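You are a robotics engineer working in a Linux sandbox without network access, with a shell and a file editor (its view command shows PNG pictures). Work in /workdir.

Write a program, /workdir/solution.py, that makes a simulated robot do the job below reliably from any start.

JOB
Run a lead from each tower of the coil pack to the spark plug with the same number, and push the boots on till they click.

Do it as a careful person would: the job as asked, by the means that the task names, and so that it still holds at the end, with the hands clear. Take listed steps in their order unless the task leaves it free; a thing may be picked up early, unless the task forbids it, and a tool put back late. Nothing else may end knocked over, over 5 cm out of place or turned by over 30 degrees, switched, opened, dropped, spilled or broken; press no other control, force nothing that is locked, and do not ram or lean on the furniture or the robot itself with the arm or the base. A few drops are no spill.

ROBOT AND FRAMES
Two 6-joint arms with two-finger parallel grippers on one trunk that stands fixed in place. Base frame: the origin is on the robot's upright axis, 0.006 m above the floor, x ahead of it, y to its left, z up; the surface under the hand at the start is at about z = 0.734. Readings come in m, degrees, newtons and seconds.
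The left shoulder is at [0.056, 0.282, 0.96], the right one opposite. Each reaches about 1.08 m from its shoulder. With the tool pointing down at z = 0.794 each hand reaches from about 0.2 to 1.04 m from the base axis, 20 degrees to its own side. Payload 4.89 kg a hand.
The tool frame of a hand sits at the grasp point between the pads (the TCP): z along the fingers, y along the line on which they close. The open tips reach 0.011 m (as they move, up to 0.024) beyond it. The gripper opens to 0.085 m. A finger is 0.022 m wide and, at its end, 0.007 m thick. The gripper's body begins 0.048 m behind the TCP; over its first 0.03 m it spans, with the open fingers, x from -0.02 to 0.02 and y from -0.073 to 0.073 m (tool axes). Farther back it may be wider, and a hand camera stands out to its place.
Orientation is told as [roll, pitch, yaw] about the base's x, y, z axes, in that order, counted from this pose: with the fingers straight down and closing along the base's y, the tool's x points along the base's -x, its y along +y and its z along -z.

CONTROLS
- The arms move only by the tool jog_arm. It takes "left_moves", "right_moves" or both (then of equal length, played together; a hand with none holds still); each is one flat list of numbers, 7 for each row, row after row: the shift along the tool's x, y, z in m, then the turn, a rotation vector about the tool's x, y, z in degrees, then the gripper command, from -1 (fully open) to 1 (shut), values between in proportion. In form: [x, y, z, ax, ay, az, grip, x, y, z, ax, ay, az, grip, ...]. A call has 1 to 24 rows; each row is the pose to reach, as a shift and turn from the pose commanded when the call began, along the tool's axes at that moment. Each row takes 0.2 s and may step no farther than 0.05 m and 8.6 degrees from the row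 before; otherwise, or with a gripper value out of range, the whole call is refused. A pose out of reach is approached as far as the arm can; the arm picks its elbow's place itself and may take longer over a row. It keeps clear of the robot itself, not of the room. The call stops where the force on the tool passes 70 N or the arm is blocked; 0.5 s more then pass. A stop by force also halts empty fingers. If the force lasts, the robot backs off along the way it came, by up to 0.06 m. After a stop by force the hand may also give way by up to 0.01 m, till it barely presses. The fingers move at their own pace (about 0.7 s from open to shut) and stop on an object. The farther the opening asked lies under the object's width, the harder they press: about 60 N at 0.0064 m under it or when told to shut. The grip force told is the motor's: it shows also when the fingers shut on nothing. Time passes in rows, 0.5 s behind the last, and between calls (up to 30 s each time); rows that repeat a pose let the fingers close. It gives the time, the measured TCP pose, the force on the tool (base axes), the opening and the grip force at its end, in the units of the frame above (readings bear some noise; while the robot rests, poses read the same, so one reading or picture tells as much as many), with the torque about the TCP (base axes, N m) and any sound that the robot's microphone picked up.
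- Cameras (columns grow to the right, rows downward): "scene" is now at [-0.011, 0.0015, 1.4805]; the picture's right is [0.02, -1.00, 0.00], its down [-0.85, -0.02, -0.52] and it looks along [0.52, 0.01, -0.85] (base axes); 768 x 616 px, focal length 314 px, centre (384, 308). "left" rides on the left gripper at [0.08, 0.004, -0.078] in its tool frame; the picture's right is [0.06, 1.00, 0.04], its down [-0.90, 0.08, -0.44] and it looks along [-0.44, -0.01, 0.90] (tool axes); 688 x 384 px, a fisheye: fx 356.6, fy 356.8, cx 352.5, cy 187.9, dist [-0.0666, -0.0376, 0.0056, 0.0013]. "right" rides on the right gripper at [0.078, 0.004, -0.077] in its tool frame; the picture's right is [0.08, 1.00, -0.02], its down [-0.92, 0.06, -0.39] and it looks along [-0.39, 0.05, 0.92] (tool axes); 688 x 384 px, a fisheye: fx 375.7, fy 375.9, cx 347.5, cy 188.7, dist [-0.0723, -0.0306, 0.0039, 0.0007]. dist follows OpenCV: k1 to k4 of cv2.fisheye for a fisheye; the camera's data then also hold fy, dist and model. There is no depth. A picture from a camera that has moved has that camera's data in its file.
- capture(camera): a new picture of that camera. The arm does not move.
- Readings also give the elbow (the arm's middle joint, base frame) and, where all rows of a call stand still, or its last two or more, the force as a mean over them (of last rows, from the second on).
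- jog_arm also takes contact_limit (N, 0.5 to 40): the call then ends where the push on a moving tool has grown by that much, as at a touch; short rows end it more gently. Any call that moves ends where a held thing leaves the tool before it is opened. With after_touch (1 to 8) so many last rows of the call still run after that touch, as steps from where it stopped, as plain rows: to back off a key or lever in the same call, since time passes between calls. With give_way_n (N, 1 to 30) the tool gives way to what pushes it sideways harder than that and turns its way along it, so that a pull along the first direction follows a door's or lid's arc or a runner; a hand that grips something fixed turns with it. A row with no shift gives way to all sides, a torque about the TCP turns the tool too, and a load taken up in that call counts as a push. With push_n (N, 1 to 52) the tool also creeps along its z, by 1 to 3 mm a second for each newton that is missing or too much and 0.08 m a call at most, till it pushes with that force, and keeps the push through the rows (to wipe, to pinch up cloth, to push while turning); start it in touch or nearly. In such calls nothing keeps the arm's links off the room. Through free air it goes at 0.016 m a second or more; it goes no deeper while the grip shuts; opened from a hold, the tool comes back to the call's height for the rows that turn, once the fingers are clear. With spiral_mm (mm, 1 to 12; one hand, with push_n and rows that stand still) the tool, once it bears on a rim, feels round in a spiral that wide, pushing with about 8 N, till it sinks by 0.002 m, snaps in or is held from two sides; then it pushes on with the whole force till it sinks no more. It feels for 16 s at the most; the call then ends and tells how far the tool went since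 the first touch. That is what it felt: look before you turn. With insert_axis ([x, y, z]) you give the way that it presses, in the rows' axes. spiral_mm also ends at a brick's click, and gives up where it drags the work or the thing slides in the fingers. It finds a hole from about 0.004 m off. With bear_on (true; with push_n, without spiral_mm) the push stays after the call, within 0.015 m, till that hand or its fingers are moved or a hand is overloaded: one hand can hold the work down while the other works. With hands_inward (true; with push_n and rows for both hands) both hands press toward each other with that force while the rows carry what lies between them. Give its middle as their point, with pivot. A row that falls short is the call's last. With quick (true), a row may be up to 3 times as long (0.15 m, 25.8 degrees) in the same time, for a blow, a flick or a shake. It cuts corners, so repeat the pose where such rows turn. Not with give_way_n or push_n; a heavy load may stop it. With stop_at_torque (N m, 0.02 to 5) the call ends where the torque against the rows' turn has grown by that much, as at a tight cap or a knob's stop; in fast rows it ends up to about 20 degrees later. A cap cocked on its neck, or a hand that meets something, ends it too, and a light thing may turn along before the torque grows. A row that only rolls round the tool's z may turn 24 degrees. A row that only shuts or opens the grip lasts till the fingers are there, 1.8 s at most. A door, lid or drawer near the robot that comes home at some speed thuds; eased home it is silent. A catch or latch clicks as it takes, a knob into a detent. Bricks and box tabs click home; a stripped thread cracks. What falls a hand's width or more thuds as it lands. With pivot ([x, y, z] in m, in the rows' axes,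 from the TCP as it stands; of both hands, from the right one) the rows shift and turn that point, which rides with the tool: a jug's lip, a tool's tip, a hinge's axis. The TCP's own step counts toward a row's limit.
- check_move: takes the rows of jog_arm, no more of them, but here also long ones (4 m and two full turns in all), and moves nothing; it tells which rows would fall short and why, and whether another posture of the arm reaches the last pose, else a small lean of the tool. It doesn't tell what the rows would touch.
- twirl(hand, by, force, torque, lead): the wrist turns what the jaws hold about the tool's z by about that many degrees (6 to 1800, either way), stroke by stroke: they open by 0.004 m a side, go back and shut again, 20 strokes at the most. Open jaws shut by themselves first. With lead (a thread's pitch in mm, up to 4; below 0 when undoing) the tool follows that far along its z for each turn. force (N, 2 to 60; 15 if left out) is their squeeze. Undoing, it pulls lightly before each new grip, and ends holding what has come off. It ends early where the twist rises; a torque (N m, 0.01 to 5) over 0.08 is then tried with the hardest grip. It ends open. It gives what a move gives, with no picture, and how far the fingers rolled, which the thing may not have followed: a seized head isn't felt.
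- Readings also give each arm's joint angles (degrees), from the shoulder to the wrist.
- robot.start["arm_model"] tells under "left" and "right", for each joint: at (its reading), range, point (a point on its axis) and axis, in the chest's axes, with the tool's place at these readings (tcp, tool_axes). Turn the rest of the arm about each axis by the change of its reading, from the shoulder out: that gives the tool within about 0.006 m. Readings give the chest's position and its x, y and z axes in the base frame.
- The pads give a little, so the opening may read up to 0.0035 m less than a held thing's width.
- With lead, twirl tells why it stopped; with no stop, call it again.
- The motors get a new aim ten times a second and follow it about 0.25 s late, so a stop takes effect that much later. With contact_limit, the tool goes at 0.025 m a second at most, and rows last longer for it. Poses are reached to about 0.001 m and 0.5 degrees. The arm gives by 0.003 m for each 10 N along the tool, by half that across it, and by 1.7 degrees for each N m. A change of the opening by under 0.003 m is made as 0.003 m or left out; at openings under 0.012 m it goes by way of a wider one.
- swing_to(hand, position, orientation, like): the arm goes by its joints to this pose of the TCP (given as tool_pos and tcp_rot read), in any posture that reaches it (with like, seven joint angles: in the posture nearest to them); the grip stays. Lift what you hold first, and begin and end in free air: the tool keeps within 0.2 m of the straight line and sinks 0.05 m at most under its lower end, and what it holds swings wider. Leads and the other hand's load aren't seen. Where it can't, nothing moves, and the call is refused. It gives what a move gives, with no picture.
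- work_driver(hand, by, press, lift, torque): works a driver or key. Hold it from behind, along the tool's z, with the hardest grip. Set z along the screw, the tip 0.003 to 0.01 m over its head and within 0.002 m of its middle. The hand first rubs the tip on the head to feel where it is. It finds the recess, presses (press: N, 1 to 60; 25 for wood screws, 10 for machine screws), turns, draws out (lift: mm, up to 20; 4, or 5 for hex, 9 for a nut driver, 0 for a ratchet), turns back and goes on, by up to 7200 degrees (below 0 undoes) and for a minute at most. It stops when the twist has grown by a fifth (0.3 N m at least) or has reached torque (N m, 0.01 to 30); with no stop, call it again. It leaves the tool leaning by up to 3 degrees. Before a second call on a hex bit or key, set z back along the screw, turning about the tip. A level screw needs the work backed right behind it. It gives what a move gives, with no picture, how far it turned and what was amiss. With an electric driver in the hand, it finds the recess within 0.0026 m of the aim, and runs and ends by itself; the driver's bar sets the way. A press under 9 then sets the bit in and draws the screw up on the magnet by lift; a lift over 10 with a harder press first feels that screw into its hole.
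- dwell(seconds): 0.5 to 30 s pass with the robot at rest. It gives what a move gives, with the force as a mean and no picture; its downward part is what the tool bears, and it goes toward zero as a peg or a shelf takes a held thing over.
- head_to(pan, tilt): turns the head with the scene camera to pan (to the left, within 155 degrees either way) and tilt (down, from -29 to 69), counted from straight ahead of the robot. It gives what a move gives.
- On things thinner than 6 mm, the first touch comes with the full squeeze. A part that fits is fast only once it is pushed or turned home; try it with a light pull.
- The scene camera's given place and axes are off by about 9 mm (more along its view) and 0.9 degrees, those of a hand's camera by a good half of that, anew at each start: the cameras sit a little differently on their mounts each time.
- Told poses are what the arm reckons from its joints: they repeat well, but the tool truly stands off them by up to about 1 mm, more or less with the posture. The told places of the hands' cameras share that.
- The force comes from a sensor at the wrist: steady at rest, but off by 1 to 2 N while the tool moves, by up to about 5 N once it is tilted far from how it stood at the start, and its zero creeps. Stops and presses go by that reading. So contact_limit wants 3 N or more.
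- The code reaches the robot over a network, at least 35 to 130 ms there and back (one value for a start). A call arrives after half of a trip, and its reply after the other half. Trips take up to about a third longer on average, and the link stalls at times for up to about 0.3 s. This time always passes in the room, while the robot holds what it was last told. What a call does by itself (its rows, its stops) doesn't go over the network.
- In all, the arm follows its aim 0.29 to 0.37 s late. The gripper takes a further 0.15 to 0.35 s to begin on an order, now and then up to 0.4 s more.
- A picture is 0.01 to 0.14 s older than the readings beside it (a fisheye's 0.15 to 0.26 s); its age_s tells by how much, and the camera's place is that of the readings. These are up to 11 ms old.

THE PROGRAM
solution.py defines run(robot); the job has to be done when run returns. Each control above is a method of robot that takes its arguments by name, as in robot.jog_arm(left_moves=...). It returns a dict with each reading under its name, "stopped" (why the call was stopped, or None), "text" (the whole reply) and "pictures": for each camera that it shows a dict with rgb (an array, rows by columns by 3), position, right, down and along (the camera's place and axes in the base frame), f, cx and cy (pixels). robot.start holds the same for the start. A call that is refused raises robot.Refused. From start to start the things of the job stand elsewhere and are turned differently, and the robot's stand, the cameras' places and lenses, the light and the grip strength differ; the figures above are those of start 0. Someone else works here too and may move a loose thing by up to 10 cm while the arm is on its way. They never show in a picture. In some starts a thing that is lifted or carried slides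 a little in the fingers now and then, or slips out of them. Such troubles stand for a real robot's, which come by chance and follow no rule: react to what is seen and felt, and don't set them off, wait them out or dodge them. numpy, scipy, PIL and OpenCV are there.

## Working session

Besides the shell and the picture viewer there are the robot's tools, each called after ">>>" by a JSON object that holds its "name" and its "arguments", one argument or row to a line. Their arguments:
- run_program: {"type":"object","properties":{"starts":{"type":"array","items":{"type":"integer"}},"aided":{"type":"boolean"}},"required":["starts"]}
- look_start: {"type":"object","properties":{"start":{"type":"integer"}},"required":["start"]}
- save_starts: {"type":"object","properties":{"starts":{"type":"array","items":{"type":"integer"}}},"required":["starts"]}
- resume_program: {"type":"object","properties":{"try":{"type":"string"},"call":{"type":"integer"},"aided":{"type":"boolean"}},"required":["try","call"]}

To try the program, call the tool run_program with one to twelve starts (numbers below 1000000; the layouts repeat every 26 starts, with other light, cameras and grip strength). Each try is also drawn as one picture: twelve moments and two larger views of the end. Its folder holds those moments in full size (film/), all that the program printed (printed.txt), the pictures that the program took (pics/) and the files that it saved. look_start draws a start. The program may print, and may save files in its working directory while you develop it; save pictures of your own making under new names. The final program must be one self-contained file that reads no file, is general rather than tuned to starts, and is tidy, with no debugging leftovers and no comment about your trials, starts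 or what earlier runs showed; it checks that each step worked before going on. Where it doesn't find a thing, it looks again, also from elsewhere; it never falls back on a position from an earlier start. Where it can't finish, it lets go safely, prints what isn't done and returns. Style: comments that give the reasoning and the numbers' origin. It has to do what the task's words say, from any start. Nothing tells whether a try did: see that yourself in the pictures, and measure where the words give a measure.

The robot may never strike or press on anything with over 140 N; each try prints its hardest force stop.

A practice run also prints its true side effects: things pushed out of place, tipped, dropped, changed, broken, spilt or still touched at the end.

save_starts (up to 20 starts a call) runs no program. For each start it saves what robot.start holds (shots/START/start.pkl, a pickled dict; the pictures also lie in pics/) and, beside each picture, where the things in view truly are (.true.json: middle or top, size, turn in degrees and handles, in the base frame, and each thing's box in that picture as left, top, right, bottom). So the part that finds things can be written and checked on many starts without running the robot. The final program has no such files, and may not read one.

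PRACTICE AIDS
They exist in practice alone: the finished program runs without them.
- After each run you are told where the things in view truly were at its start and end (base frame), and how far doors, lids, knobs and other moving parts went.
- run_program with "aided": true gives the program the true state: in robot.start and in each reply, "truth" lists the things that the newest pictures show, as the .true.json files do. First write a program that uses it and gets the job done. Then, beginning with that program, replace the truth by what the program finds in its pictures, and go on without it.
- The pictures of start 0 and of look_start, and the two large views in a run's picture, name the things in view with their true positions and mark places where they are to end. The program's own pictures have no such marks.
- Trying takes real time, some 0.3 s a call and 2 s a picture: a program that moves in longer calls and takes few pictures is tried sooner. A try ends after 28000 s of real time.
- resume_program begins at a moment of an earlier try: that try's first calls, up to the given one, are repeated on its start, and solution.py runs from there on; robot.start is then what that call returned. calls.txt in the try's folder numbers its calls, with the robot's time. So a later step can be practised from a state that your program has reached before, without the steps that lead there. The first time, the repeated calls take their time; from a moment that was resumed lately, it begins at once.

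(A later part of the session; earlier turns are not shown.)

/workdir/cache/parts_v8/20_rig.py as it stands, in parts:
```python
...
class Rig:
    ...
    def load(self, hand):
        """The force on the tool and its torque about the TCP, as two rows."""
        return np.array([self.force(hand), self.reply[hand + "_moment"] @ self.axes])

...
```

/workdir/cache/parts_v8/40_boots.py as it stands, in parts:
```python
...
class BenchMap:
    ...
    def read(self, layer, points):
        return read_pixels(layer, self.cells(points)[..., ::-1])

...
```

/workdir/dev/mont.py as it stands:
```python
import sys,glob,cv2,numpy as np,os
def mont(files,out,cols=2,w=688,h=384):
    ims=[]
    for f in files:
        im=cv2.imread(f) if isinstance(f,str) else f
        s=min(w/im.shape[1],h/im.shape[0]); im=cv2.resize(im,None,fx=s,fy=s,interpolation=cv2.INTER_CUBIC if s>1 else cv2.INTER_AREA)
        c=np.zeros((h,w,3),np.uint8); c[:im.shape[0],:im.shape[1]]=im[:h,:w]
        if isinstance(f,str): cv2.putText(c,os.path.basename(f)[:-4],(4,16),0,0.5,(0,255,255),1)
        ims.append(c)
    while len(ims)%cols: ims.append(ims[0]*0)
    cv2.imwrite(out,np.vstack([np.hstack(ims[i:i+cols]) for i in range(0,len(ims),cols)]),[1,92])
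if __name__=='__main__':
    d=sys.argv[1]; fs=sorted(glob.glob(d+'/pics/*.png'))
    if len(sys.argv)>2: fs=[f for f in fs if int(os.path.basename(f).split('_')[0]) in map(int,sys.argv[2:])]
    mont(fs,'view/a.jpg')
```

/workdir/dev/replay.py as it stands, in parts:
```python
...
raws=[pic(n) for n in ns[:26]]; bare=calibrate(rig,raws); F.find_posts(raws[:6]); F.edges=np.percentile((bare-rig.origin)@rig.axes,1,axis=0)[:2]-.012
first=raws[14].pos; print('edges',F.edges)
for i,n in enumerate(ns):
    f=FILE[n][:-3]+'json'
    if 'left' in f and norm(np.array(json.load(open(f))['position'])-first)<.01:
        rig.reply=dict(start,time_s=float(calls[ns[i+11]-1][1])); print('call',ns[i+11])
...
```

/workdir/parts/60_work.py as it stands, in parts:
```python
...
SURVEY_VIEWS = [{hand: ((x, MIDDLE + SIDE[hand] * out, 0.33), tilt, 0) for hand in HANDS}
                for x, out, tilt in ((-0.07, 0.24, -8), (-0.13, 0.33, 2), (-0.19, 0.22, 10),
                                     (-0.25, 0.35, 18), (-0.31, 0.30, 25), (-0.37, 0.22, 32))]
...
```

```bash
cd /workdir && sed -n 1,290p parts/60_work.py
```

```text
# ---------------------------------------------------------------------------------------------
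# The work
# ---------------------------------------------------------------------------------------------

# Views are {hand: (eye, tilt, yaw)}. The labels are seen from steep to flat, for their depth.
LABEL_VIEWS = [{"left": ((x, aside, z), tilt, 0),
                "right": ((x, ROW_MIDDLE["right"] - aside / 2, z), tilt, 0)}
               for x, aside, z, tilt in ((-0.12, 0.0, 0.31, 33), (-0.17, 0.05, 0.26, 50),
                                         (-0.21, -0.04, 0.21, 63))]
# Low and turned views set a camera's own shift and turn apart from the bench's height.
CALIBRATION_VIEWS = [{hand: ((x, MIDDLE + SIDE[hand] * out, z), tilt, SIDE[hand] * yaw)
                      for hand in HANDS}
                     for x, out, z, tilt, yaw in ((-0.25, 0.22, 0.17, 10, 0),
                                                  (-0.20, 0.33, 0.19, 25, -45),
                                                  (-0.16, 0.30, 0.28, 10, 90),
                                                  (-0.20, 0.25, 0.19, 35, 90))]
# Each spot of the bench shows in six pictures or more, from as many angles across the cables.
SURVEY_VIEWS = [{hand: ((x, MIDDLE + SIDE[hand] * out, 0.33), tilt, 0) for hand in HANDS}
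                for x, out, tilt in ((-0.07, 0.24, -8), (-0.13, 0.33, 2), (-0.19, 0.22, 10),
                                     (-0.25, 0.35, 18), (-0.31, 0.30, 25), (-0.37, 0.22, 32))]
# If those leave nothing to be done, a second look goes under the engine and farther out.
SEARCH_VIEWS = [{hand: ((x, MIDDLE + SIDE[hand] * out, z), tilt, 0) for hand in HANDS}
                for x, out, z, tilt in ((-0.30, 0.17, 0.22, 45), (-0.24, 0.28, 0.22, 35),
                                        (-0.30, 0.48, 0.30, 22), (-0.20, 0.52, 0.30, 10),
                                        (-0.10, 0.48, 0.30, -5))]
TRAVEL_HEIGHT = 0.20    # of the TCP: the finger tips then clear the cylinder head
CARRY_HEIGHT = 0.117    # a held boot, 17 mm lower, then clears the leads that are already fitted
SET_DOWN = 0.088        # this much lower, it is 3 mm off the bench


class Fitter:
    def __init__(self, robot):
        self.rig = Rig(robot)
        self.posts = {}         # (hand, number): where that post leaves its face
        self.edges = None       # x of the bench's front edge, y of its right end
        self.tried = set()      # the posts that a boot has been brought to
        self.fast = set()       # the posts whose boot has clicked on and stood a pull
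        self.on_posts = {}      # post: the boot that the last survey saw on it
        self.misses = []        # places where a hand has taken hold in vain
        self.strangers = []     # places of pairs of boots that a pull showed not to be joined
        self.held = {}          # hand: the boot in it, in tool axes
        self.leads = []         # all leads of the last survey
        self.cable_ends = {}    # hand: where that boot's cable was seen to begin when it was taken

    # ----- looking -----

    def set_up(self):
        """Find the engine, calibrate, and read the labels. Returns the pictures of a survey."""
        rig = self.rig
        for pan, tilt in ((None, None), (12, 48), (-12, 52), (25, 60), (0, 42)):
            rig.origin, rig.axes = np.zeros(3), np.eye(3)
            # Straight ahead of the shoulders and high up, the hands hide none of the bench.
            rig.travel({hand: (np.array([0.45, 0.42 * SIDE[hand], 1.15]), tool_axes())
                        for hand in HANDS})
            if pan is not None:
                rig.robot.head_to(pan=pan, tilt=tilt)
                rig.rest()
            score, origin, yaw = find_engine(rig.picture("scene"))
            if score < 0.25:
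                continue
            rig.shift_frame(origin, yaw)
            labels = self.pictures(LABEL_VIEWS)
            turned = self.pictures(CALIBRATION_VIEWS)
            survey = self.pictures(SURVEY_VIEWS)
            bare = calibrate(rig, labels + turned + survey)
            if bare is not None and self.find_posts(labels):
                # The patches that were matched lie at least 12 mm inside the bench's edges.
                self.edges = np.percentile((bare - rig.origin) @ rig.axes, 1, axis=0)[:2] - 0.012
                return survey
        raise GiveUp("the plugs and towers were not found")

    def find_posts(self, raws):
        """Each hand measures the row that it will serve, so that its own errors cancel."""
        for hand, reach, swing in (("left", 0.07, 9), ("right", 0.03, 0)):
            cameras = [self.rig.corrected(raw) for raw in raws if raw.name == hand]
            pose = fit_labels(hand, cameras, search_labels(hand, cameras, reach, swing))
            numbers = None if pose is None else read_numbers(hand, cameras[1:], pose)
            if numbers is None:
                return False
            if hand == "left":
                self.rig.shift_frame(pose[:3] * (1, 1, 0), pose[3])
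                pose = pose * (0, 0, 1, 0, 1)
            for number, label in zip(numbers, row_of_labels(*pose)):
                self.posts[hand, number] = label - LABEL_OVER_POST[hand] * Z
            print(f"{POST_NAME[hand]}s from left to right: {numbers}")
        return True

    def pictures(self, views):
        return [raw for view in views for raw in self.rig.look(view)]

    def survey(self, raws):
        """The Scene that these pictures show."""
        rig = self.rig
        bench = BenchMap([rig.corrected(raw) for raw in raws],
                         {hand: rig.clear_view(hand, FULL_OPEN) for hand in HANDS})
        self.on_posts = {post: boot for post in self.tried
                         if (boot := bench.boot_on(self.posts[post]))}
        whole = [number for number in DIGITS
                 if all((hand, number) in self.on_posts for hand in HANDS)]
        boots = [boot for boot in bench.find_boots()
                 if not any(other.covers(boot.centre) for other in self.on_posts.values())]
        boots += [boot for (_, number), boot in self.on_posts.items() if number not in whole]
        fitted, loose = find_leads(bench, boots, [[self.on_posts[hand, number] for hand in HANDS]
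                                                  for number in whole], self.are_strangers)
        for lead in fitted + loose:
            lead.age = max((old.age + 1 for old in self.leads if lead.shares_a_boot_with(old)),
                           default=0)
        self.leads = fitted + loose
        return Scene(rig, self.posts, self.edges, bench.cable_points(), dict(zip(whole, fitted)),
                     loose, self.misses)

    def are_strangers(self, a, b):
        return any(norm(pair - order).max() < 0.03 for pair in self.strangers
                   for order in ([a.centre, b.centre], [b.centre, a.centre]))

    def look_in_hand(self, hand):
        """A picture of what the fingers hold, with the camera's pose in tool axes."""
        camera = self.rig.mount(hand)
        camera.rgb = self.rig.raw_picture(hand).rgb
        return camera

    def measure_hold(self, hand, boot):
        """Note how a boot that was just taken lies in the fingers, which have set it square.

        It still lies on the bench, so its height is known; one picture couldn't tell that.
        """
        rig, camera = self.rig, self.look_in_hand(hand)
        boot = boot.in_frame(*rig.pose(hand))
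        guess = Boot(boot.centre * (1, 0, 1), boot.axis * (1, 0, 1), boot.size)
        boot, found = fit_boot(guess, [(camera, rig.clear_view(hand, rig.width(hand)))],
                               (0.003, 0.0005, 0.0001, 0.01, 0.05, 0.02), (0.003, 0.001))
        log("in hand", hand, boot.centre, boot.axis, round(boot.size, 3), round(found, 2))
        self.held[hand] = boot if found > 0.6 else guess
        self.cable_ends[hand] = cable_end(camera, self.held[hand])

    def has_slid(self, hand):
        """Whether the boot has since moved in the fingers by more than its wide mouth forgives.

        The black mouth hardly shows against the engine, but the orange cable does, to within 1 mm.
        """
        shift = cable_end(self.look_in_hand(hand), self.held[hand]) - self.cable_ends[hand]
        log("shift", hand, round(shift * 1e3, 1))
        return abs(shift) > 0.0035

    # ----- taking hold and letting go -----

    def holds(self, hand):
        """Whether the fingers have stopped on a boot."""
        return abs(self.rig.width(hand) - 2 * BOOT_RADIUS) < 0.004

    def holds_cable(self, hand):
        """Whether they have stopped on one cable, for which the pads may give by 3.5 mm."""
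        return -0.004 < self.rig.width(hand) - 2 * CABLE_RADIUS < 0.002

    def aside(self, hand, point):
        """A pose for an idle hand that leaves the other one the middle of the bench and a point."""
        out = max(SIDE[hand] * (point[1] - MIDDLE) + 0.45, 0.5)
        return self.rig.within_reach(hand, np.array([-0.16, MIDDLE + SIDE[hand] * out, 0.26]),
                                     tool_axes())

    def come_down(self, near, poses):
        """Lower the hands till they touch. Stops come 0.3 s late, so from `near` they creep."""
        if self.rig.move(near, 0.005, contact_limit=7):
            self.rig.move(poses, 0.002, contact_limit=6)

    def take(self, grips):
        """Come down on the grips {hand: Grip} and shut the fingers; True if all have a hold."""
        failed = self.reach_for(grips)
        if not failed:
            self.rig.set_opening(dict.fromkeys(grips, 0.0))
            log("widths", [self.rig.width(h) for h in grips], [self.rig.force(h) for h in grips])
            failed = [hand for hand, grip in grips.items()
                      if not (self.holds(hand) if grip.boot else self.holds_cable(hand))]
        self.misses += [grips[hand].point for hand in failed]
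        if failed: log("MISS", failed)
        return not failed

    def reach_for(self, grips):
        """Bring the open fingers round what they are to take. Returns the hands that failed to."""
        rig = self.rig
        goals = {}
        for hand, grip in grips.items():
            rig.opening[hand] = grip.opening
            overhead = grip.pose(TRAVEL_HEIGHT - grip.position[2])
            goals[hand] = rig.within_reach(hand, *overhead, 0.003)
        for hand in set(HANDS) - set(grips):
            goals[hand] = self.aside(hand, grips[OTHER[hand]].point)
        if not (rig.travel(goals)
                and rig.move({hand: grip.pose(0.065) for hand, grip in grips.items()}, 0.03, 2)):
            return list(grips)
        for hand, grip in grips.items():
            if grip.boot and grip.boot not in self.on_posts.values():
                # Someone may have moved the lead since the survey.
                view = (rig.picture(hand), rig.clear_view(hand, grip.opening))
                boot, found = fit_boot(grip.boot, [view], (0.003, 0.003, 0.0002, 0.1, 0.01, 0.003),
                                       (0.005, 0.002))
                log("hover", hand, boot.centre - grip.boot.centre, round(found, 2))
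                if found < 0.55:
                    return [hand]
                yaw = grip.yaw + wrap(heading(boot.axis) - heading(grip.boot.axis))
                grips[hand] = Grip(hand, boot.centre, yaw, grip.tilt, boot)
        self.come_down({hand: grip.pose(0.02) for hand, grip in grips.items()},
                       {hand: grip.pose() for hand, grip in grips.items()})
        # A touch stops both hands; the reason given names the one that felt it.
        short = [hand for hand in grips if norm(rig.pose(hand)[0] - grips[hand].position) > 0.003]
        return [hand for hand in short if hand in str(rig.reply["stopped"])] or short

    def rise(self, heights, step):
        """Draw the hands back along their fingers till they are at least at {hand: height}."""
        rig = self.rig
        lifts = {hand: height - rig.pose(hand)[0][2] for hand, height in heights.items()}
        goals = {hand: drawn_back(*rig.pose(hand), lift)
                 for hand, lift in lifts.items() if lift > 0.01}
        if goals:
            rig.move(goals, step)

    def let_go(self):
        """Release whatever is held, and go up to where the open fingers hide little.

        At first the fingers open only a little, so as to shove nothing. But a bent cable can then
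        wedge its boot askew between the pads, so they open wide once they are a boot's height up.
        """
        rig = self.rig
        shut = [hand for hand in HANDS if rig.opening[hand] == 0]
        if shut:
            rig.set_opening({hand: rig.width(hand) + 0.01 for hand in shut})
            self.rise({hand: rig.pose(hand)[0][2] + 2 * BOOT_RADIUS for hand in shut}, 0.009)
            rig.set_opening(dict.fromkeys(shut, RELEASE_OPEN))
        self.held = {}
        self.rise(dict.fromkeys(HANDS, CARRY_HEIGHT), 0.015)
        self.rise(dict.fromkeys(HANDS, TRAVEL_HEIGHT), 0.04)
        rig.opening = dict.fromkeys(HANDS, FULL_OPEN)
        homes = {hand: np.array([-0.14, MIDDLE + 0.26 * SIDE[hand], 0.22]) for hand in HANDS}
        rig.travel({hand: rig.within_reach(hand, homes[hand], tool_axes()) for hand in HANDS})

    def to_height(self, hands, height, limit):
        """Raise or lower the hands on the spot, till they meet more than `limit` (N)."""
        poses = {hand: self.rig.pose(hand) for hand in hands}
        return self.rig.move({hand: (np.r_[position[:2], height], axes) for hand, (position, axes)
                              in poses.items()}, 0.005, contact_limit=limit)

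    def draw_out(self, scene, lead, zone):
        """Draw a lead held by both hands toward the robot, till it is out of a zone."""
        rig = self.rig
        ways = {hand: scene.way_out(lead, zone, hand) for hand in HANDS}
        return not any(ways.values()) or rig.move(
            {hand: (rig.pose(hand)[0] - way * X, rig.pose(hand)[1]) for hand, way in ways.items()},
            0.005, contact_limit=15)

    def lift(self, scene, lead):
        """Raise a lead by both hands, out from under the posts and the fitted leads."""
        if scene.under_posts.clearance(lead.line).min() < 0.025 and not (
                self.to_height(HANDS, 0.042, 15) and self.draw_out(scene, lead, scene.under_posts)):
            return False
        # Fitted leads give way upward, so the lead needn't be swept low over the loose ones.
        return self.to_height(HANDS, CARRY_HEIGHT, 15) \
            and (not scene.trapped(lead) or self.draw_out(scene, lead, scene.covered))

    def set_down(self, hands):
        """Lower what the hands hold where they are, but 0.04 m or more from the bench's edge."""
        rig = self.rig
        poses = {hand: (np.maximum(position, (self.edges[0] + 0.04, -1, 0)), axes)
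                 for hand, (position, axes) in zip(hands, map(rig.pose, hands))}
        rig.move(poses, 0.01)
        poses = {hand: (np.r_[position[:2], CARRY_HEIGHT - SET_DOWN], axes)
                 for hand, (position, axes) in poses.items()}
        self.come_down(raised(poses, 0.02), poses)

    def lay_out(self, place, length):
        """Hoist a lead by one end till it hangs free, and lay it down straight in a Place."""
        rig, ((hand, (position, axes)),) = self.rig, place.poses.items()
        start, other = rig.pose(hand), OTHER[hand]
        # The springy cable hangs up to 0.11 m inward of the hand. The hand goes outward by the rest
        # of the length as it comes down, so that the loose end is drawn along and never pushed.
        sweep = (length - 0.11) * SIDE[hand] * place.direction
        top = rig.within_reach(hand, position - sweep + length * Z, axes)
        self.rise({other: TRAVEL_HEIGHT}, 0.03)
        rig.travel({other: self.aside(other, top[0])})
        # Going up toward the lead's middle peels it off the bench, with little dragging.
        above = np.array([-0.19, start[0][1] - SIDE[hand] * length / 4, top[0][2]])
        free = rig.move({hand: rig.within_reach(hand, above, start[1])}, 0.02, contact_limit=12)
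        if free:
            rig.travel({hand: top}, step=0.015)
        rig.move(raised(place.poses, 0.025) if free else {hand: start}, 0.012)
        self.set_down([hand])
        return free

    def move_lead(self, scene, step):
        """Carry, hoist or drag the lead that is held; False if it got caught on the way."""
        rig, (action, lead, grips, place) = self.rig, step
```

```bash
cd /workdir && sed -n 290,544p parts/60_work.py
```

```text
        rig, (action, lead, grips, place) = self.rig, step
        if action == "hoist":
            return self.lay_out(place, lead.whole().true_length)
        if action == "drag":
            lifted = {hand: grip.pose(0.025) for hand, grip in grips.items()}
            moved = rig.move(lifted, 0.005, contact_limit=12) \
                and rig.move(raised(place.poses, 0.02), 0.005, contact_limit=12)
            self.set_down(grips)
        else:
            moved = self.lift(scene, lead) \
                and rig.move(raised(place.poses, SET_DOWN), 0.01, contact_limit=15)
            self.put_down(lead.true_length)
        return moved

    def put_down(self, length):
        """Set a lead down on the spot, or before the fitted ones if it hangs from one hand only."""
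        hands = [hand for hand in HANDS
                 if self.rig.opening[hand] == 0 and self.rig.width(hand) > 0.003]
        if len(hands) == 2:
            self.set_down(hands)
        elif hands:
            hand, = hands
            pose = self.stretched_poses(length, -0.22, MIDDLE + 0.12 * SIDE[hand])[hand]
            self.lay_out(Place(0.0, raised({hand: pose}, -SET_DOWN), Y), length)

    # ----- fitting a lead -----

    def tool_pose_for(self, hand, mouth, yaw=0.0):
        """The tool pose that holds the boot level along `yaw`, with its mouth at this place."""
        boot = self.held[hand]
        axes = tool_axes(pitch=-np.degrees(np.arcsin(boot.axis[2])), yaw=yaw)
        return mouth - axes @ boot.mouth, axes

    def stretched_poses(self, length, x, y):
        """Tool poses that hold a lead along the engine, its middle at x, y, with 25 mm of slack."""
        half = length / 2 + BOOT_HALF - 0.0125
        poses = {hand: (np.array([x, y + SIDE[hand] * half, CARRY_HEIGHT]),
                        tool_axes(yaw=90 * SIDE[hand])) for hand in HANDS}
        if x < -0.13 and min(self.rig.reach_margin(hand, *poses[hand]) for hand in HANDS) < 0.01:
            return self.stretched_poses(length, x + 0.01, y)
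        return poses

    def joined(self):
        """Draw the hands apart till the cable is taut: only then does the other hand feel it."""
        rig = self.rig
        home = rig.pose("left")
        apart = unit(home[0] - rig.pose("right")[0])
        idle = rig.force("right")
        rig.nudge("left", 0.012 * apart, rows=2)
        for _ in range(10):
            if not rig.nudge("left", 0.004 * apart):
                break
            log("pull", round(norm(rig.pose("left")[0] - rig.pose("right")[0]), 4), rig.force("right") - idle)
            if (rig.force("right") - idle) @ apart > 2.0:
                break
        taut = (rig.force("right") - idle) @ apart > 2.0
        rig.move({"left": home}, 0.02)
        return taut

    def fit_lead(self, scene, step):
        """Plug in the lead that is held, or else put it down; False if it got caught on the way."""
        rig, lead, number = self.rig, step.lead, scene.number_for(step.lead)
        for hand, grip in step.grips.items():
            self.measure_hold(hand, grip.boot)
        if not self.lift(scene, lead):
            self.put_down(lead.true_length)
            return False
        back = {hand: rig.pose(hand) for hand in HANDS}
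        middle = np.mean([self.posts[hand, number][1] for hand in HANDS])
        free = rig.travel(self.stretched_poses(lead.true_length, -0.18, middle),
                          step=0.015, contact_limit=15)
        if free and self.joined():
            if self.plug_in(number):
                return True
            place = scene.room_for(lead, step.grips, scene.covered)
            back = raised(place.poses, SET_DOWN) if place else back
        elif free and all(map(self.holds, HANDS)):
            print("these two boots are not on one lead")
            self.strangers.append(np.array([position - (CARRY_HEIGHT - BOOT_RADIUS) * Z
                                            for position, _ in back.values()]))
        print("putting the lead down to take it anew")
        if self.to_height(HANDS, CARRY_HEIGHT, 15) and all(map(self.holds, HANDS)):
            rig.travel(back, step=0.015, contact_limit=15)
        self.put_down(lead.true_length)
        return free

    def plug_in(self, number):
        """Start both held boots on their posts, then push them home.

        If that fails, the boots still held are drawn off again, and the answer is False.
        """
        rig = self.rig

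        def before_tips(gap):
            return {hand: self.tool_pose_for(hand, self.posts[hand, number] - (POST_TIP + gap) * X)
                    for hand in HANDS}

        # The hands turn toward the engine at a distance, and come down just before the tips.
        if not (rig.travel({hand: rig.within_reach(hand, *pose) for hand, pose
                            in raised(before_tips(0.06), 0.04).items()}, step=0.015)
                and rig.move(raised(before_tips(0.01), 0.04), 0.015)
                and rig.move(before_tips(0.01), 0.005, contact_limit=12)
                and rig.move(before_tips(0.005), 0.005, 2)):
            return False
        if not all(map(self.holds, HANDS)) or any(map(self.has_slid, HANDS)):
            print("a boot has slid in the fingers")
            return False
        idle = {hand: rig.load(hand) for hand in HANDS}
        self.tried |= {(hand, number) for hand in HANDS}
        self.fast -= {(hand, number) for hand in HANDS}
        if all(self.start_boot(hand, number, idle[hand]) for hand in HANDS) \
                and all(self.seat(hand, number, idle[hand]) for hand in HANDS):
            return True
        # A lead that won't come off again is safe to leave; the next survey shows what it needs.
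        return not all(self.draw_back(hand, number, idle[hand])
                       for hand in HANDS if self.holds(hand))

    def depth(self, hand, number):
        """How far the held boot's mouth is past the post's tip."""
        position, axes = self.rig.pose(hand)
        return (position + axes @ self.held[hand].mouth - self.posts[hand, number])[0] + POST_TIP

    def advance(self, hand, by, idle):
        """Push on by a step; returns the push (N). `idle` is the hand's load in free air.

        Side forces, and torque that cocks the boot on the post, would only add friction. So the
        hand yields to them by about what the arm gives: 0.2 mm per N and 1.5 degrees per N m.
        """
        rig = self.rig
        force, torque = rig.load(hand) - idle
        torque -= np.cross(rig.pose(hand)[1] @ self.held[hand].centre, force)
        rig.nudge(hand, np.r_[by, np.clip(force[1:] * (0.00015, 0.00025), -0.002, 0.002)],
                  np.clip(torque * (0, 1.5, 1.5), -0.6, 0.6))
        return (idle - rig.load(hand))[0, 0]

    def start_boot(self, hand, number, idle):
        """Slip the boot 12 mm over the post. If it jams, its height, the least sure, is varied."""
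        rig, before_tip = self.rig, self.posts[hand, number] - (POST_TIP + 0.004) * X
        for rise in (0.0, 0.003, -0.003, 0.006, -0.006):
            if rise:
                rig.nudge(hand, -(self.depth(hand, number) + 0.011) * X, rows=3)
                rig.move({hand: self.tool_pose_for(hand, before_tip + rise * Z)}, 0.004)
            push = 0.0
            while push < 14 and self.holds(hand) and not rig.reply["stopped"]:
                push = self.advance(hand, 0.004, idle)
                log("start", hand, round(self.depth(hand, number) * 1e3, 1), (rig.load(hand) - idle).ravel().round(2), ((rig.pose(hand)[0] + rig.pose(hand)[1] @ self.held[hand].mouth - before_tip)[1:] * 1e3).round(1))
                if self.depth(hand, number) > 0.011:
                    return self.holds(hand)
            if not self.holds(hand):
                break
        return False

    def seat(self, hand, number, idle):
        """Push a started boot till it clicks; True if it did, and then stands a light pull."""
        rig = self.rig
        clicks, push = rig.clicks, 0.0
        for _ in range(40):
            # The click comes up to 2 mm short of the seat, so one more step follows it. Far past
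            # the seat it is the fingers that slide. The arm gives 0.15 mm for each N, so steps
            # are cut to stay under the 70 N at which the robot would stop by itself.
            last = rig.clicks > clicks
            push = self.advance(hand, min(0.0025, (67 - push) * 0.00015), idle)
            log("seat", hand, round(self.depth(hand, number) * 1e3, 1), (rig.load(hand) - idle).ravel().round(2))
            if last or rig.reply["stopped"] or self.depth(hand, number) > SEAT_DEPTH + 0.006:
                break
        rig.relax(hand)
        log("seated", hand, rig.clicks - clicks, round(push), round(self.depth(hand, number) * 1e3, 1), (rig.load(hand) - idle).ravel().round(2))
        if rig.clicks == clicks:
            return False
        depth = self.depth(hand, number)
        for _ in range(10):
            pull = -self.advance(hand, -0.001, idle)
            if self.depth(hand, number) < depth - 0.003:
                break
            if pull > 3:
                self.fast.add((hand, number))
                print(f"{POST_NAME[hand]} {number}: click heard; holds at a pull of {pull:.0f} N")
                break
        rig.relax(hand)
        return (hand, number) in self.fast

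    def draw_back(self, hand, number, idle, depth=-0.015):
        """Pull the held boot back to a depth, by default off the post; False if it won't come."""
        self.fast.discard((hand, number))
        for _ in range(40):
            if self.depth(hand, number) < depth:
                return self.holds(hand)
            pull = -self.advance(hand, -0.003, idle)
            log("back", hand, round(self.depth(hand, number) * 1e3, 1), round(pull))
            if pull > 55:
                break
        self.rig.relax(hand)
        return False

    def mend(self, hand, number):
        """Deal with a boot that is on its post, but without a click or without its other end."""
        boot = self.on_posts[hand, number]
        if not self.take({hand: Grip(hand, boot.centre, 0.0, boot=boot)}):
            return
        self.held[hand], idle = boot.in_frame(*self.rig.pose(hand)), self.rig.load(hand)
        if (OTHER[hand], number) not in self.on_posts:
            if self.draw_back(hand, number, idle):
                self.put_down(CABLE_LENGTHS[1])
        # The catch begins 19 mm down the post; from before it, the boot will click anew.
        elif self.draw_back(hand, number, idle, 0.017):
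            self.seat(hand, number, idle)

    # ----- the whole job -----

    def next_step(self, scene, impatient):
        """Do the one thing that the survey calls for; False if it shows nothing to be done."""
        for hand, number in sorted(self.on_posts):
            if (hand, number) not in self.fast or (OTHER[hand], number) not in self.on_posts:
                log("mend", hand, number)
                self.mend(hand, number)
                return True
        step = scene.next_step(impatient)
        log("step", *([step.action, scene.loose.index(step.lead), [(h[0], g.point.round(3), round(g.yaw), [int(a) for a in g.tilt if any(g.tilt)], bool(g.boot)) for h, g in step.grips.items()], *([[(p.round(3)[:2], round(heading(-a[:, 0]))) for p, a in step.place.poses.values()], round(heading(step.place.direction))] if step.place else [])] if step else []))
        if step and self.take(step.grips):
            if not (self.fit_lead if step.action == "fit" else self.move_lead)(scene, step):
                log("CAUGHT")
                self.misses += [grip.point for grip in step.grips.values()]
        return step is not None

    def undone(self):
        return [f"{POST_NAME[hand]} {number}" for number in DIGITS for hand in HANDS
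                if (hand, number) not in self.fast.intersection(self.on_posts)]

    def work(self):
        scene = self.survey(self.set_up())
        fewest, idle_rounds, searches = len(self.undone()), 0, 0
        while self.undone():
            if idle_rounds == 28:
                raise GiveUp("no headway")
            # Four moves a lead are allowed to clear a tangle; then what can be fitted is fitted.
            searches = 0 if self.next_step(scene, impatient=idle_rounds >= 16) else searches + 1
            if searches == 3:
                raise GiveUp("no lead was found that a hand can take")
            self.let_go()
            scene = self.survey(self.pictures(SURVEY_VIEWS + SEARCH_VIEWS * bool(searches)))
            idle_rounds = 0 if len(self.undone()) < fewest else idle_rounds + 1
            fewest = min(fewest, len(self.undone()))


def run(robot):
    fitter = Fitter(robot)
    try:
        fitter.work()
        print("done: all four leads are clicked on at both ends")
    except (GiveUp, robot.Refused) as reason:
        print(f"not finished ({reason}); no boot is fast on: {', '.join(fitter.undone())}")
        # Before the bench has been measured, the hands are still empty and well above it.
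        if fitter.edges is not None:
            fitter.put_down(CABLE_LENGTHS[1])
            fitter.let_go()
```

```bash
cd /workdir && python3 - <<'EOF'
s=open('dev/replay.py').read()
s=s.replace("-first)<.01","-first)<.035")
open('dev/replay.py','w').write(s)
EOF
timeout 570 python3 dev/replay.py 038_start5999 950 2>&1 | cut -c1-260 | tail -170
```

```text
328 328
plugs from left to right: [1, 2, 3, 4]
towers from left to right: [1, 4, 2, 3]
edges [-0.3076 -0.7093]
call 41
=== survey 0 robot 37 real 10 MB 379
  . L 0.488 (0.488, 0.0, 1.0) [(array([-0.231,  0.227,  0.01 ]), 108), (array([-0.276, -0.299,  0.009]), -104)]
  . L 0.49 (0.49, 0.0, 1.1) [(array([-0.162,  0.258,  0.009]), 88), (array([-0.16 , -0.279,  0.01 ]), -87)]
  . L 0.486 (0.486, 0.0, 2.1) [(array([-0.119,  0.135,  0.01 ]), 80), (array([-0.246, -0.356,  0.009]), -167)]
  . L 0.323 (0.323, 0.0, 1.8) [(array([-0.273,  0.106,  0.01 ]), 125), (array([-0.111, -0.221,  0.009]), -63)]
  . plans [(3, 0, True, [1, 2], [1, 2]), (1, 0, True, [1, 3, 2], []), (2, 0, True, [1, 3, 2], [1]), (0, 0, True, [1, 3, 2], [3])]
  . moves [(0.167, 1, 'carry'), (0.308, 1, 'hoist'), (0.282, 1, 'hoist'), (1.262, 2, 'carry'), (1.125, 2, 'hoist')]
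  . step carry 1 [('l', array([-0.162,  0.258,  0.009]), 88, [], True), ('r', array([-0.16 , -0.279,  0.01 ]), -87, [], True)] [(array([-0.256,  0.015]), 99), (array([-0.181, -0.515]), -83)] 98
```

```bash
cd /workdir/runs/038_start5999 && python3 - <<'EOF'
import glob,json
files=sorted((f for f in glob.glob('pics/*left.json')),key=lambda f:int(f[5:].split('_')[0]))
for f in files[:45]: print(f,json.load(open(f))['position'])
EOF
```

```text
pics/000_left.json [0.4876, 0.1791, 1.1644]
pics/004_left.json [0.5728, 0.1114, 1.0484]
pics/008_left.json [0.5172, 0.1555, 1.0]
pics/011_left.json [0.4874, 0.0622, 0.9513]
pics/014_left.json [0.437, 0.1579, 0.9095]
pics/018_left.json [0.4758, 0.272, 0.93]
pics/022_left.json [0.5183, 0.2453, 1.0199]
pics/025_left.json [0.4841, 0.193, 0.93]
pics/029_left.json [0.6131, 0.1965, 1.0695]
pics/032_left.json [0.5448, 0.2794, 1.07]
pics/035_left.json [0.4965, 0.1631, 1.0699]
pics/039_left.json [0.4227, 0.2869, 1.0695]
pics/042_left.json [0.3693, 0.2301, 1.07]
pics/045_left.json [0.3166, 0.1461, 1.0698]
pics/050_left.json [0.4601, 0.2609, 0.9142]
pics/074_left.json [0.5714, 0.1702, 1.073]
pics/077_left.json [0.5027, 0.2553, 1.0739]
pics/081_left.json [0.4544, 0.1401, 1.0744]
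pics/084_left.json [0.3832, 0.263, 1.0752]
pics/087_left.json [0.3288, 0.2077, 1.0761]
pics/091_left.json [0.2775, 0.1226, 1.075]
pics/122_left.json [0.5704, 0.1707, 1.0742]
pics/125_left.json [0.5025, 0.2541, 1.0742]
pics/129_left.json [0.4559, 0.1405, 1.0749]
pics/132_left.json [0.3825, 0.2627, 1.0739]
pics/135_left.json [0.3286, 0.2071, 1.0754]
pics/138_left.json [0.2774, 0.1229, 1.0769]
pics/162_left.json [0.5714, 0.1696, 1.0737]
pics/165_left.json [0.5035, 0.255, 1.0746]
pics/168_left.json [0.4552, 0.1394, 1.0744]
pics/171_left.json [0.382, 0.2628, 1.0742]
pics/174_left.json [0.3294, 0.2079, 1.0765]
pics/177_left.json [0.2767, 0.122, 1.0749]
pics/199_left.json [0.5714, 0.1714, 1.0734]
pics/202_left.json [0.5033, 0.2547, 1.0736]
pics/205_left.json [0.4548, 0.1396, 1.075]
pics/208_left.json [0.3824, 0.2631, 1.0739]
pics/211_left.json [0.3281, 0.2081, 1.0752]
pics/214_left.json [0.2769, 0.1219, 1.0762]
pics/235_left.json [0.5704, 0.171, 1.0747]
pics/239_left.json [0.5024, 0.2548, 1.0737]
pics/242_left.json [0.4561, 0.1398, 1.0745]
pics/245_left.json [0.3821, 0.2635, 1.0746]
pics/248_left.json [0.3287, 0.2081, 1.0756]
pics/251_left.json [0.2769, 0.1217, 1.0757]
```

```bash
cd /workdir && python3 - <<'EOF'
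s=open('dev/replay.py').read()
s=s.replace("first=raws[14].pos","first=rig.origin+rig.axes@SURVEY_VIEWS[0]['left'][0]").replace("-first)<.035","-first)<.012 or i==14")
open('dev/replay.py','w').write(s)
EOF
timeout 570 python3 dev/replay.py 038_start5999 950 2>&1 | cut -c1-240 | tail -170
```

```text
328 328
plugs from left to right: [1, 2, 3, 4]
towers from left to right: [1, 4, 2, 3]
edges [-0.3076 -0.7093]
call 41
=== survey 0 robot 37 real 10 MB 378
  . L 0.488 (0.488, 0.0, 1.0) [(array([-0.231,  0.227,  0.01 ]), 108), (array([-0.276, -0.299,  0.009]), -104)]
  . L 0.49 (0.49, 0.0, 1.1) [(array([-0.162,  0.258,  0.009]), 88), (array([-0.16 , -0.279,  0.01 ]), -87)]
  . L 0.486 (0.486, 0.0, 2.1) [(array([-0.119,  0.135,  0.01 ]), 80), (array([-0.246, -0.356,  0.009]), -167)]
  . L 0.323 (0.323, 0.0, 1.8) [(array([-0.273,  0.106,  0.01 ]), 125), (array([-0.111, -0.221,  0.009]), -63)]
  . plans [(3, 0, True, [1, 2], [1, 2]), (1, 0, True, [1, 3, 2], []), (2, 0, True, [1, 3, 2], [1]), (0, 0, True, [1, 3, 2], [3])]
  . moves [(0.167, 1, 'carry'), (0.308, 1, 'hoist'), (0.282, 1, 'hoist'), (1.262, 2, 'carry'), (1.125, 2, 'hoist')]
  . step carry 1 [('l', array([-0.162,  0.258,  0.009]), 88, [], True), ('r', array([-0.16 , -0.279,  0.01 ]), -87, [], True)] [(array([-0.256,  0.015]), 99), (array([-0.181, -0.515]), -83)] 98
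call 78
=== survey 1 robot 109 real 17 MB 378
  . L 0.484 (0.484, 0.0, 2.1) [(array([-0.116,  0.135,  0.01 ]), 81), (array([-0.244, -0.358,  0.01 ]), -165)]
  . L 0.326 (0.326, 0.0, 2.3) [(array([-0.274,  0.106,  0.01 ]), 125), (array([-0.112, -0.221,  0.01 ]), -63)]
  . L 0.489 (0.489, 0.0, 1.1) [(array([-0.232,  0.227,  0.01 ]), 108), (array([-0.276, -0.299,  0.01 ]), -104)]
  . L 0.487 (0.487, 0.0, 0.7) [(array([-0.26 ,  0.016,  0.01 ]), 99), (array([-0.185, -0.515,  0.011]), -83)]
  . plans [(1, 1, True, [3, 0], [0]), (0, 1, True, [3, 0, 1], [3]), (3, 0, True, [3, 0, 1], []), (2, 1, True, [3, 0, 1], [3, 1])]
  . moves [(1.275, 0, 'carry'), (1.133, 0, 'hoist')]
  . step hoist 0 [('r', array([-0.244, -0.358,  0.01 ]), -165, [], True)] [(array([-0.124, -0.592]), -131)] 98
call 118
=== survey 2 robot 196 real 25 MB 378
  . L 0.327 (0.327, 0.0, 2.2) [(array([-0.293,  0.079,  0.012]), 108), (array([-0.131, -0.248,  0.011]), -64)]
  . L 0.485 (0.485, 0.0, 2.0) [(array([-0.195, -0.081,  0.012]), 104), (array([-0.127, -0.59 ,  0.011]), -133)]
  . L 0.49 (0.49, 0.0, 1.5) [(array([-0.232,  0.228,  0.01 ]), 105), (array([-0.276, -0.302,  0.009]), -99)]
  . L 0.288  [None, (array([-0.227, -0.067,  0.01 ]), -82)]
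  . plans [(3, 0, False, [1, 0], []), (0, 0, False, [3, 1], [1]), (2, 2, True, [3, 1, 0], [3, 0]), (1, 0, False, [3, 1, 0], [])]
  . moves [(1.19, 0, 'drag'), (1.224, 0, 'hoist'), (0.149, 1, 'carry'), (0.209, 1, 'hoist')]
  . step carry 1 [('l', array([-0.154, -0.265,  0.005]), 90, [], False), ('r', array([-0.127, -0.59 ,  0.011]), -133, [], True)] [(array([-0.165, -0.339]), 112), (array([-0.054, -0.646]), -70)] 110
call 153
=== survey 3 robot 256 real 31 MB 378
  . L 0.485 (0.485, 0.0, 2.1) [(array([-0.238, -0.161,  0.01 ]), 110), (array([-0.064, -0.645,  0.01 ]), -121)]
  . L 0.49 (0.49, 0.0, 1.7) [(array([-0.232,  0.228,  0.009]), 105), (array([-0.277, -0.302,  0.009]), -96)]
  . L 0.326 (0.326, 0.0, 2.1) [(array([-0.293,  0.078,  0.011]), 108), (array([-0.131, -0.248,  0.011]), -65)]
  . L 0.287  [None, (array([-0.228, -0.067,  0.011]), -83)]
  . plans [(2, 1, True, [3], []), (0, 0, True, [2, 3], []), (3, 1, False, [2], []), (1, 3, True, [2, 3], [2, 3])]
  . moves [(0.231, 3, 'drag')]
  . step drag 3 [('l', array([-0.089,  0.119,  0.007]), -20, [], False)] [(array([-0.17 ,  0.119]), -20)] 90
call 187
=== survey 4 robot 304 real 35 MB 378
  . L 0.485 (0.485, 0.0, 2.1) [(array([-0.238, -0.161,  0.01 ]), 110), (array([-0.064, -0.645,  0.01 ]), -121)]
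  . L 0.323 (0.323, 0.0, 1.5) [(array([-0.305,  0.073,  0.01 ]), 110), (array([-0.134, -0.248,  0.009]), -63)]
  . L 0.493 (0.493, 0.0, 1.4) [(array([-0.231,  0.228,  0.009]), 102), (array([-0.277, -0.303,  0.009]), -97)]
  . L 0.423  [None, (array([-0.241, -0.069,  0.016]), -75)]
  . plans [(1, 2, True, [3], []), (3, 0, False, [1], []), (2, 4, True, [3, 1], [3, 1]), (0, 1, False, [3, 1], [])]
  . moves [(0.223, 3, 'drag')]
  . step drag 3 [('l', array([-0.075,  0.13 ,  0.005]), -36, [], False)] [(array([-0.17,  0.13]), -36)] 90
call 221
=== survey 5 robot 352 real 39 MB 378
  . L 0.485 (0.485, 0.0, 2.0) [(array([-0.238, -0.161,  0.01 ]), 110), (array([-0.064, -0.645,  0.01 ]), -121)]
  . L 0.309 (0.309, 0.0, 3.6) [(array([-0.133, -0.248,  0.01 ]), -63), (array([-0.277, -0.304,  0.009]), -97)]
  . L 0.381  [(array([-0.231,  0.228,  0.01 ]), 102), None]
  . L 0.409  [None, None]
  . plans [(0, 2, True, [3, 2, 0, 1], []), (1, 5, False, [3, 2, 0], []), (2, 5, False, [0, 1, 3], [0, 3]), (3, 0, False, [3, 2, 0, 1], [])]
  . moves [(0.006, 0, 'carry'), (0.216, 0, 'hoist'), (0.077, 0, 'hoist'), (0.104, 1, 'hoist'), (1.883, 2, 'hoist')]
  . step carry 0 [('l', array([-0.238, -0.161,  0.01 ]), 110, [], True), ('r', array([-0.064, -0.645,  0.01 ]), -121, [], True)] [(array([-0.136,  0.057]), 98), (array([-0.064, -0.452]), -82)] 98
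call 258
=== survey 6 robot 418 real 47 MB 378
  . L 0.485 (0.485, 0.0, 2.1) [(array([-0.137,  0.055,  0.01 ]), 91), (array([-0.135, -0.46 ,  0.01 ]), -136)]
  . L 0.307 (0.307, 0.0, 3.8) [(array([-0.132, -0.248,  0.01 ]), -61), (array([-0.277, -0.304,  0.009]), -97)]
  . L 0.383  [(array([-0.231,  0.228,  0.009]), 102), None]
  . L 0.411  [None, None]
  . plans [(0, 0, True, [3, 0, 1, 2], []), (1, 6, False, [3, 2, 0], [2, 0]), (3, 0, False, [3, 1, 2, 0], []), (2, 6, False, [3, 1, 2, 0], [3])]
  . moves [(0.003, 0, 'carry'), (0.218, 0, 'hoist'), (0.075, 0, 'hoist'), (2.076, 1, 'hoist'), (0.872, 2, 'hoist')]
  . step carry 0 [('l', array([-0.137,  0.055,  0.01 ]), 91, [], True), ('r', array([-0.135, -0.46 ,  0.01 ]), -136, [], True)] [(array([-0.136,  0.055]), 98), (array([-0.064, -0.455]), -83)] 98
call 294
=== survey 7 robot 478 real 54 MB 378
  . L 0.485 (0.485, 0.0, 1.9) [(array([-0.137,  0.054,  0.01 ]), 89), (array([-0.096, -0.458,  0.01 ]), -123)]
  . L 0.306 (0.306, 0.0, 3.7) [(array([-0.132, -0.248,  0.01 ]), -60), (array([-0.277, -0.304,  0.009]), -97)]
  . L 0.382  [(array([-0.231,  0.228,  0.009]), 102), None]
  . L 0.41  [None, None]
  . plans [(0, 1, True, [1, 2, 3, 0], []), (1, 7, False, [3, 0, 2], [0, 2]), (3, 0, False, [1, 2, 3, 0], []), (2, 7, False, [1, 2, 3, 0], [3])]
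  . moves [(0.003, 0, 'carry'), (0.209, 0, 'hoist'), (0.074, 0, 'hoist'), (2.076, 1, 'hoist'), (0.874, 2, 'hoist')]
  . step carry 0 [('l', array([-0.137,  0.054,  0.01 ]), 89, [], True), ('r', array([-0.096, -0.458,  0.01 ]), -123, [], True)] [(array([-0.136,  0.046]), 97), (array([-0.064, -0.462]), -83)] 98
call 330
=== survey 8 robot 536 real 61 MB 378
  . L 0.306 (0.306, 0.0, 3.9) [(array([-0.132, -0.248,  0.009]), -61), (array([-0.277, -0.304,  0.009]), -97)]
  . L 0.485 (0.485, 0.0, 1.8) [(array([-0.135,  0.046,  0.01 ]), 90), (array([-0.07 , -0.461,  0.012]), -112)]
  . L 0.382  [(array([-0.23 ,  0.228,  0.009]), 101), None]
  . L 0.41  [None, None]
  . plans [(1, 2, True, [0, 2, 1, 3], []), (0, 8, False, [3, 1, 2], [1, 2]), (3, 0, False, [0, 2, 1, 3], []), (2, 8, False, [0, 3, 1, 2], [3])]
  . moves [(2.076, 0, 'hoist'), (0.004, 1, 'carry'), (0.209, 1, 'hoist'), (0.074, 1, 'hoist'), (0.878, 2, 'hoist')]
  . step carry 1 [('l', array([-0.135,  0.046,  0.01 ]), 90, [], True), ('r', array([-0.07 , -0.461,  0.012]), -112, [], True)] [(array([-0.136,  0.055]), 99), (array([-0.065, -0.45 ]), -82)] 98
call 368
=== survey 9 robot 596 real 68 MB 378
  . L 0.3 (0.3, 0.0, 3.8) [(array([-0.125, -0.242,  0.011]), -54), (array([-0.277, -0.304,  0.009]), -96)]
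  . L 0.485 (0.485, 0.0, 2.0) [(array([-0.14 ,  0.056,  0.01 ]), 90), (array([-0.104, -0.457,  0.011]), -126)]
  . L 0.386  [(array([-0.231,  0.228,  0.009]), 102), None]
  . L 0.411  [None, None]
  . plans [(1, 0, True, [1, 0, 2, 3], []), (0, 9, False, [1, 2, 3], [1, 2]), (3, 0, False, [1, 0, 2, 3], []), (2, 9, False, [1, 0, 2, 3], [3])]
  . moves [(2.573, 0, 'hoist'), (2.076, 0, 'hoist'), (0.037, 1, 'carry'), (0.218, 1, 'hoist'), (0.124, 1, 'hoist'), (0.862, 2, 'hoist')]
  . step carry 1 [('l', array([-0.14 ,  0.056,  0.01 ]), 90, [], True), ('r', array([-0.104, -0.457,  0.011]), -126, [], True)] [(array([-0.126,  0.045]), 98), (array([-0.054, -0.465]), -82)] 98
call 404
=== survey 10 robot 655 real 74 MB 378
  . L 0.484 (0.484, 0.0, 2.0) [(array([-0.129,  0.046,  0.01 ]), 92), (array([-0.072, -0.464,  0.013]), -122)]
  . L 0.24 (0.24, 0.0, 3.2) [(array([-0.135, -0.227,  0.009]), -36), (array([-0.277, -0.304,  0.009]), -96)]
  . L 0.321 (0.321, 0.0, 2.0) [(array([-0.23 ,  0.228,  0.01 ]), 101), (array([-0.295, -0.105,  0.01 ]), -79)]
  . L 0.363  [None, None]
  . plans [(1, 10, False, [3, 0, 2], [0]), (2, 10, False, [3, 0, 1], [3]), (0, 0, False, [0, 2, 1, 3], []), (3, 0, False, [0, 2, 1, 3], [])]
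  . moves [(0.088, 0, 'carry'), (0.235, 0, 'hoist'), (0.154, 0, 'hoist'), (0.728, 2, 'carry'), (0.688, 2, 'hoist'), (0.601, 2, 'hoist'), (0.128, 3, 'hoist'), (0.179, 3, 'hoist')]
  . step carry 0 [('l', array([-0.129,  0.046,  0.01 ]), 92, [], True), ('r', array([-0.072, -0.464,  0.013]), 58, [], True)] [(array([-0.136,  0.066]), 98), (array([-0.064, -0.442]), 98)] 98
call 442
=== survey 11 robot 715 real 82 MB 378
  . L 0.484 (0.484, 0.0, 1.8) [(array([-0.139,  0.067,  0.01 ]), 91), (array([-0.072, -0.44 ,  0.013]), -114)]
  . L 0.49 (0.49, 0.0, 1.1) [(array([-0.231,  0.228,  0.009]), 100), (array([-0.277, -0.304,  0.009]), -95)]
  . L 0.149  [None, (array([-0.153, -0.221,  0.01 ]), -26)]
  . plans [(0, 0, True, [2, 0], []), (2, 0, False, [0], [0]), (1, 11, True, [2, 0], [2])]
  . moves [(0.001, 0, 'carry'), (0.069, 0, 'hoist'), (0.062, 0, 'hoist'), (0.726, 2, 'hoist')]
  . step carry 0 [('l', array([-0.139,  0.067,  0.01 ]), 91, [], True), ('r', array([-0.072, -0.44 ,  0.013]), -114, [], True)] [(array([-0.136,  0.045]), 99), (array([-0.065, -0.461]), -82)] 98
call 480
=== survey 12 robot 772 real 86 MB 378
  . L 0.483 (0.483, 0.0, 1.8) [(array([-0.139,  0.047,  0.009]), 91), (array([-0.085, -0.462,  0.013]), -122)]
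  . L 0.489 (0.489, 0.0, 1.1) [(array([-0.231,  0.228,  0.009]), 100), (array([-0.277, -0.304,  0.009]), -95)]
  . L 0.146  [None, (array([-0.154, -0.221,  0.01 ]), -26)]
  . plans [(0, 0, True, [0, 2], []), (2, 1, False, [0], [0]), (1, 12, True, [0, 2], [2])]
  . moves [(0.009, 0, 'carry'), (0.069, 0, 'hoist'), (0.084, 0, 'hoist'), (0.725, 2, 'hoist')]
  . step carry 0 [('l', array([-0.139,  0.047,  0.009]), 91, [], True), ('r', array([-0.085, -0.462,  0.013]), -122, [], True)] [(array([-0.195,  0.336]), 97), (array([-0.124, -0.171]), -83)] 98
call 517
=== survey 13 robot 839 real 91 MB 378
  . L 0.487 (0.487, 0.0, 2.1) [(array([-0.203,  0.338,  0.009]), 92), (array([-0.154, -0.175,  0.01 ]), -131)]
  . L 0.49 (0.49, 0.0, 1.1) [(array([-0.231,  0.228,  0.009]), 100), (array([-0.277, -0.303,  0.009]), -95)]
  . L 0.148  [None, (array([-0.154, -0.221,  0.01 ]), -26)]
  . plans [(0, 0, True, [2], []), (2, 2, False, [0], []), (1, 13, True, [2, 0], [2])]
  . moves [(-0.344, 2, 'hoist')]
  . step hoist 2 [('r', array([-0.154, -0.221,  0.01 ]), -26, [], True)] [(array([-0.054, -0.447]), -88)] 98
call 557
=== survey 14 robot 920 real 94 MB 378
  . L 0.325 (0.325, 0.0, 1.7) [(array([-0.1  , -0.084,  0.011]), 92), (array([-0.058, -0.448,  0.011]), -89)]
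  . L 0.49 (0.49, 0.0, 1.1) [(array([-0.231,  0.228,  0.009]), 100), (array([-0.277, -0.304,  0.009]), -95)]
  . L 0.487 (0.487, 0.0, 2.1) [(array([-0.204,  0.338,  0.009]), 92), (array([-0.154, -0.175,  0.01 ]), -131)]
  . plans [(0, 0, True, [2], []), (2, 1, True, [0], []), (1, 14, True, [2, 0], [])]
  . moves [(0.003, 2, 'carry'), (0.111, 2, 'hoist'), (0.081, 2, 'hoist')]
  . step carry 2 [('l', array([-0.204,  0.338,  0.009]), 92, [], True), ('r', array([-0.154, -0.175,  0.01 ]), -131, [], True)] [(array([-0.163,  0.245]), 81), (array([-0.234, -0.265]), -99)] 82
call 593
```

```bash
cd /workdir && cat dev/maps.py && python3 dev/maps.py 038_start5999 0 6
```

```text
import sys,glob; sys.path.insert(0,'/workdir/dev')
from mont import mont
f=sorted(glob.glob(f'/workdir/runs/{sys.argv[1]}/map*.png'))
if len(sys.argv)>2: f=f[int(sys.argv[2]):int(sys.argv[3])+1]
mont(f,'/workdir/view/'+(sys.argv[4] if len(sys.argv)>4 else 'a')+'.jpg',3,560,196)
```

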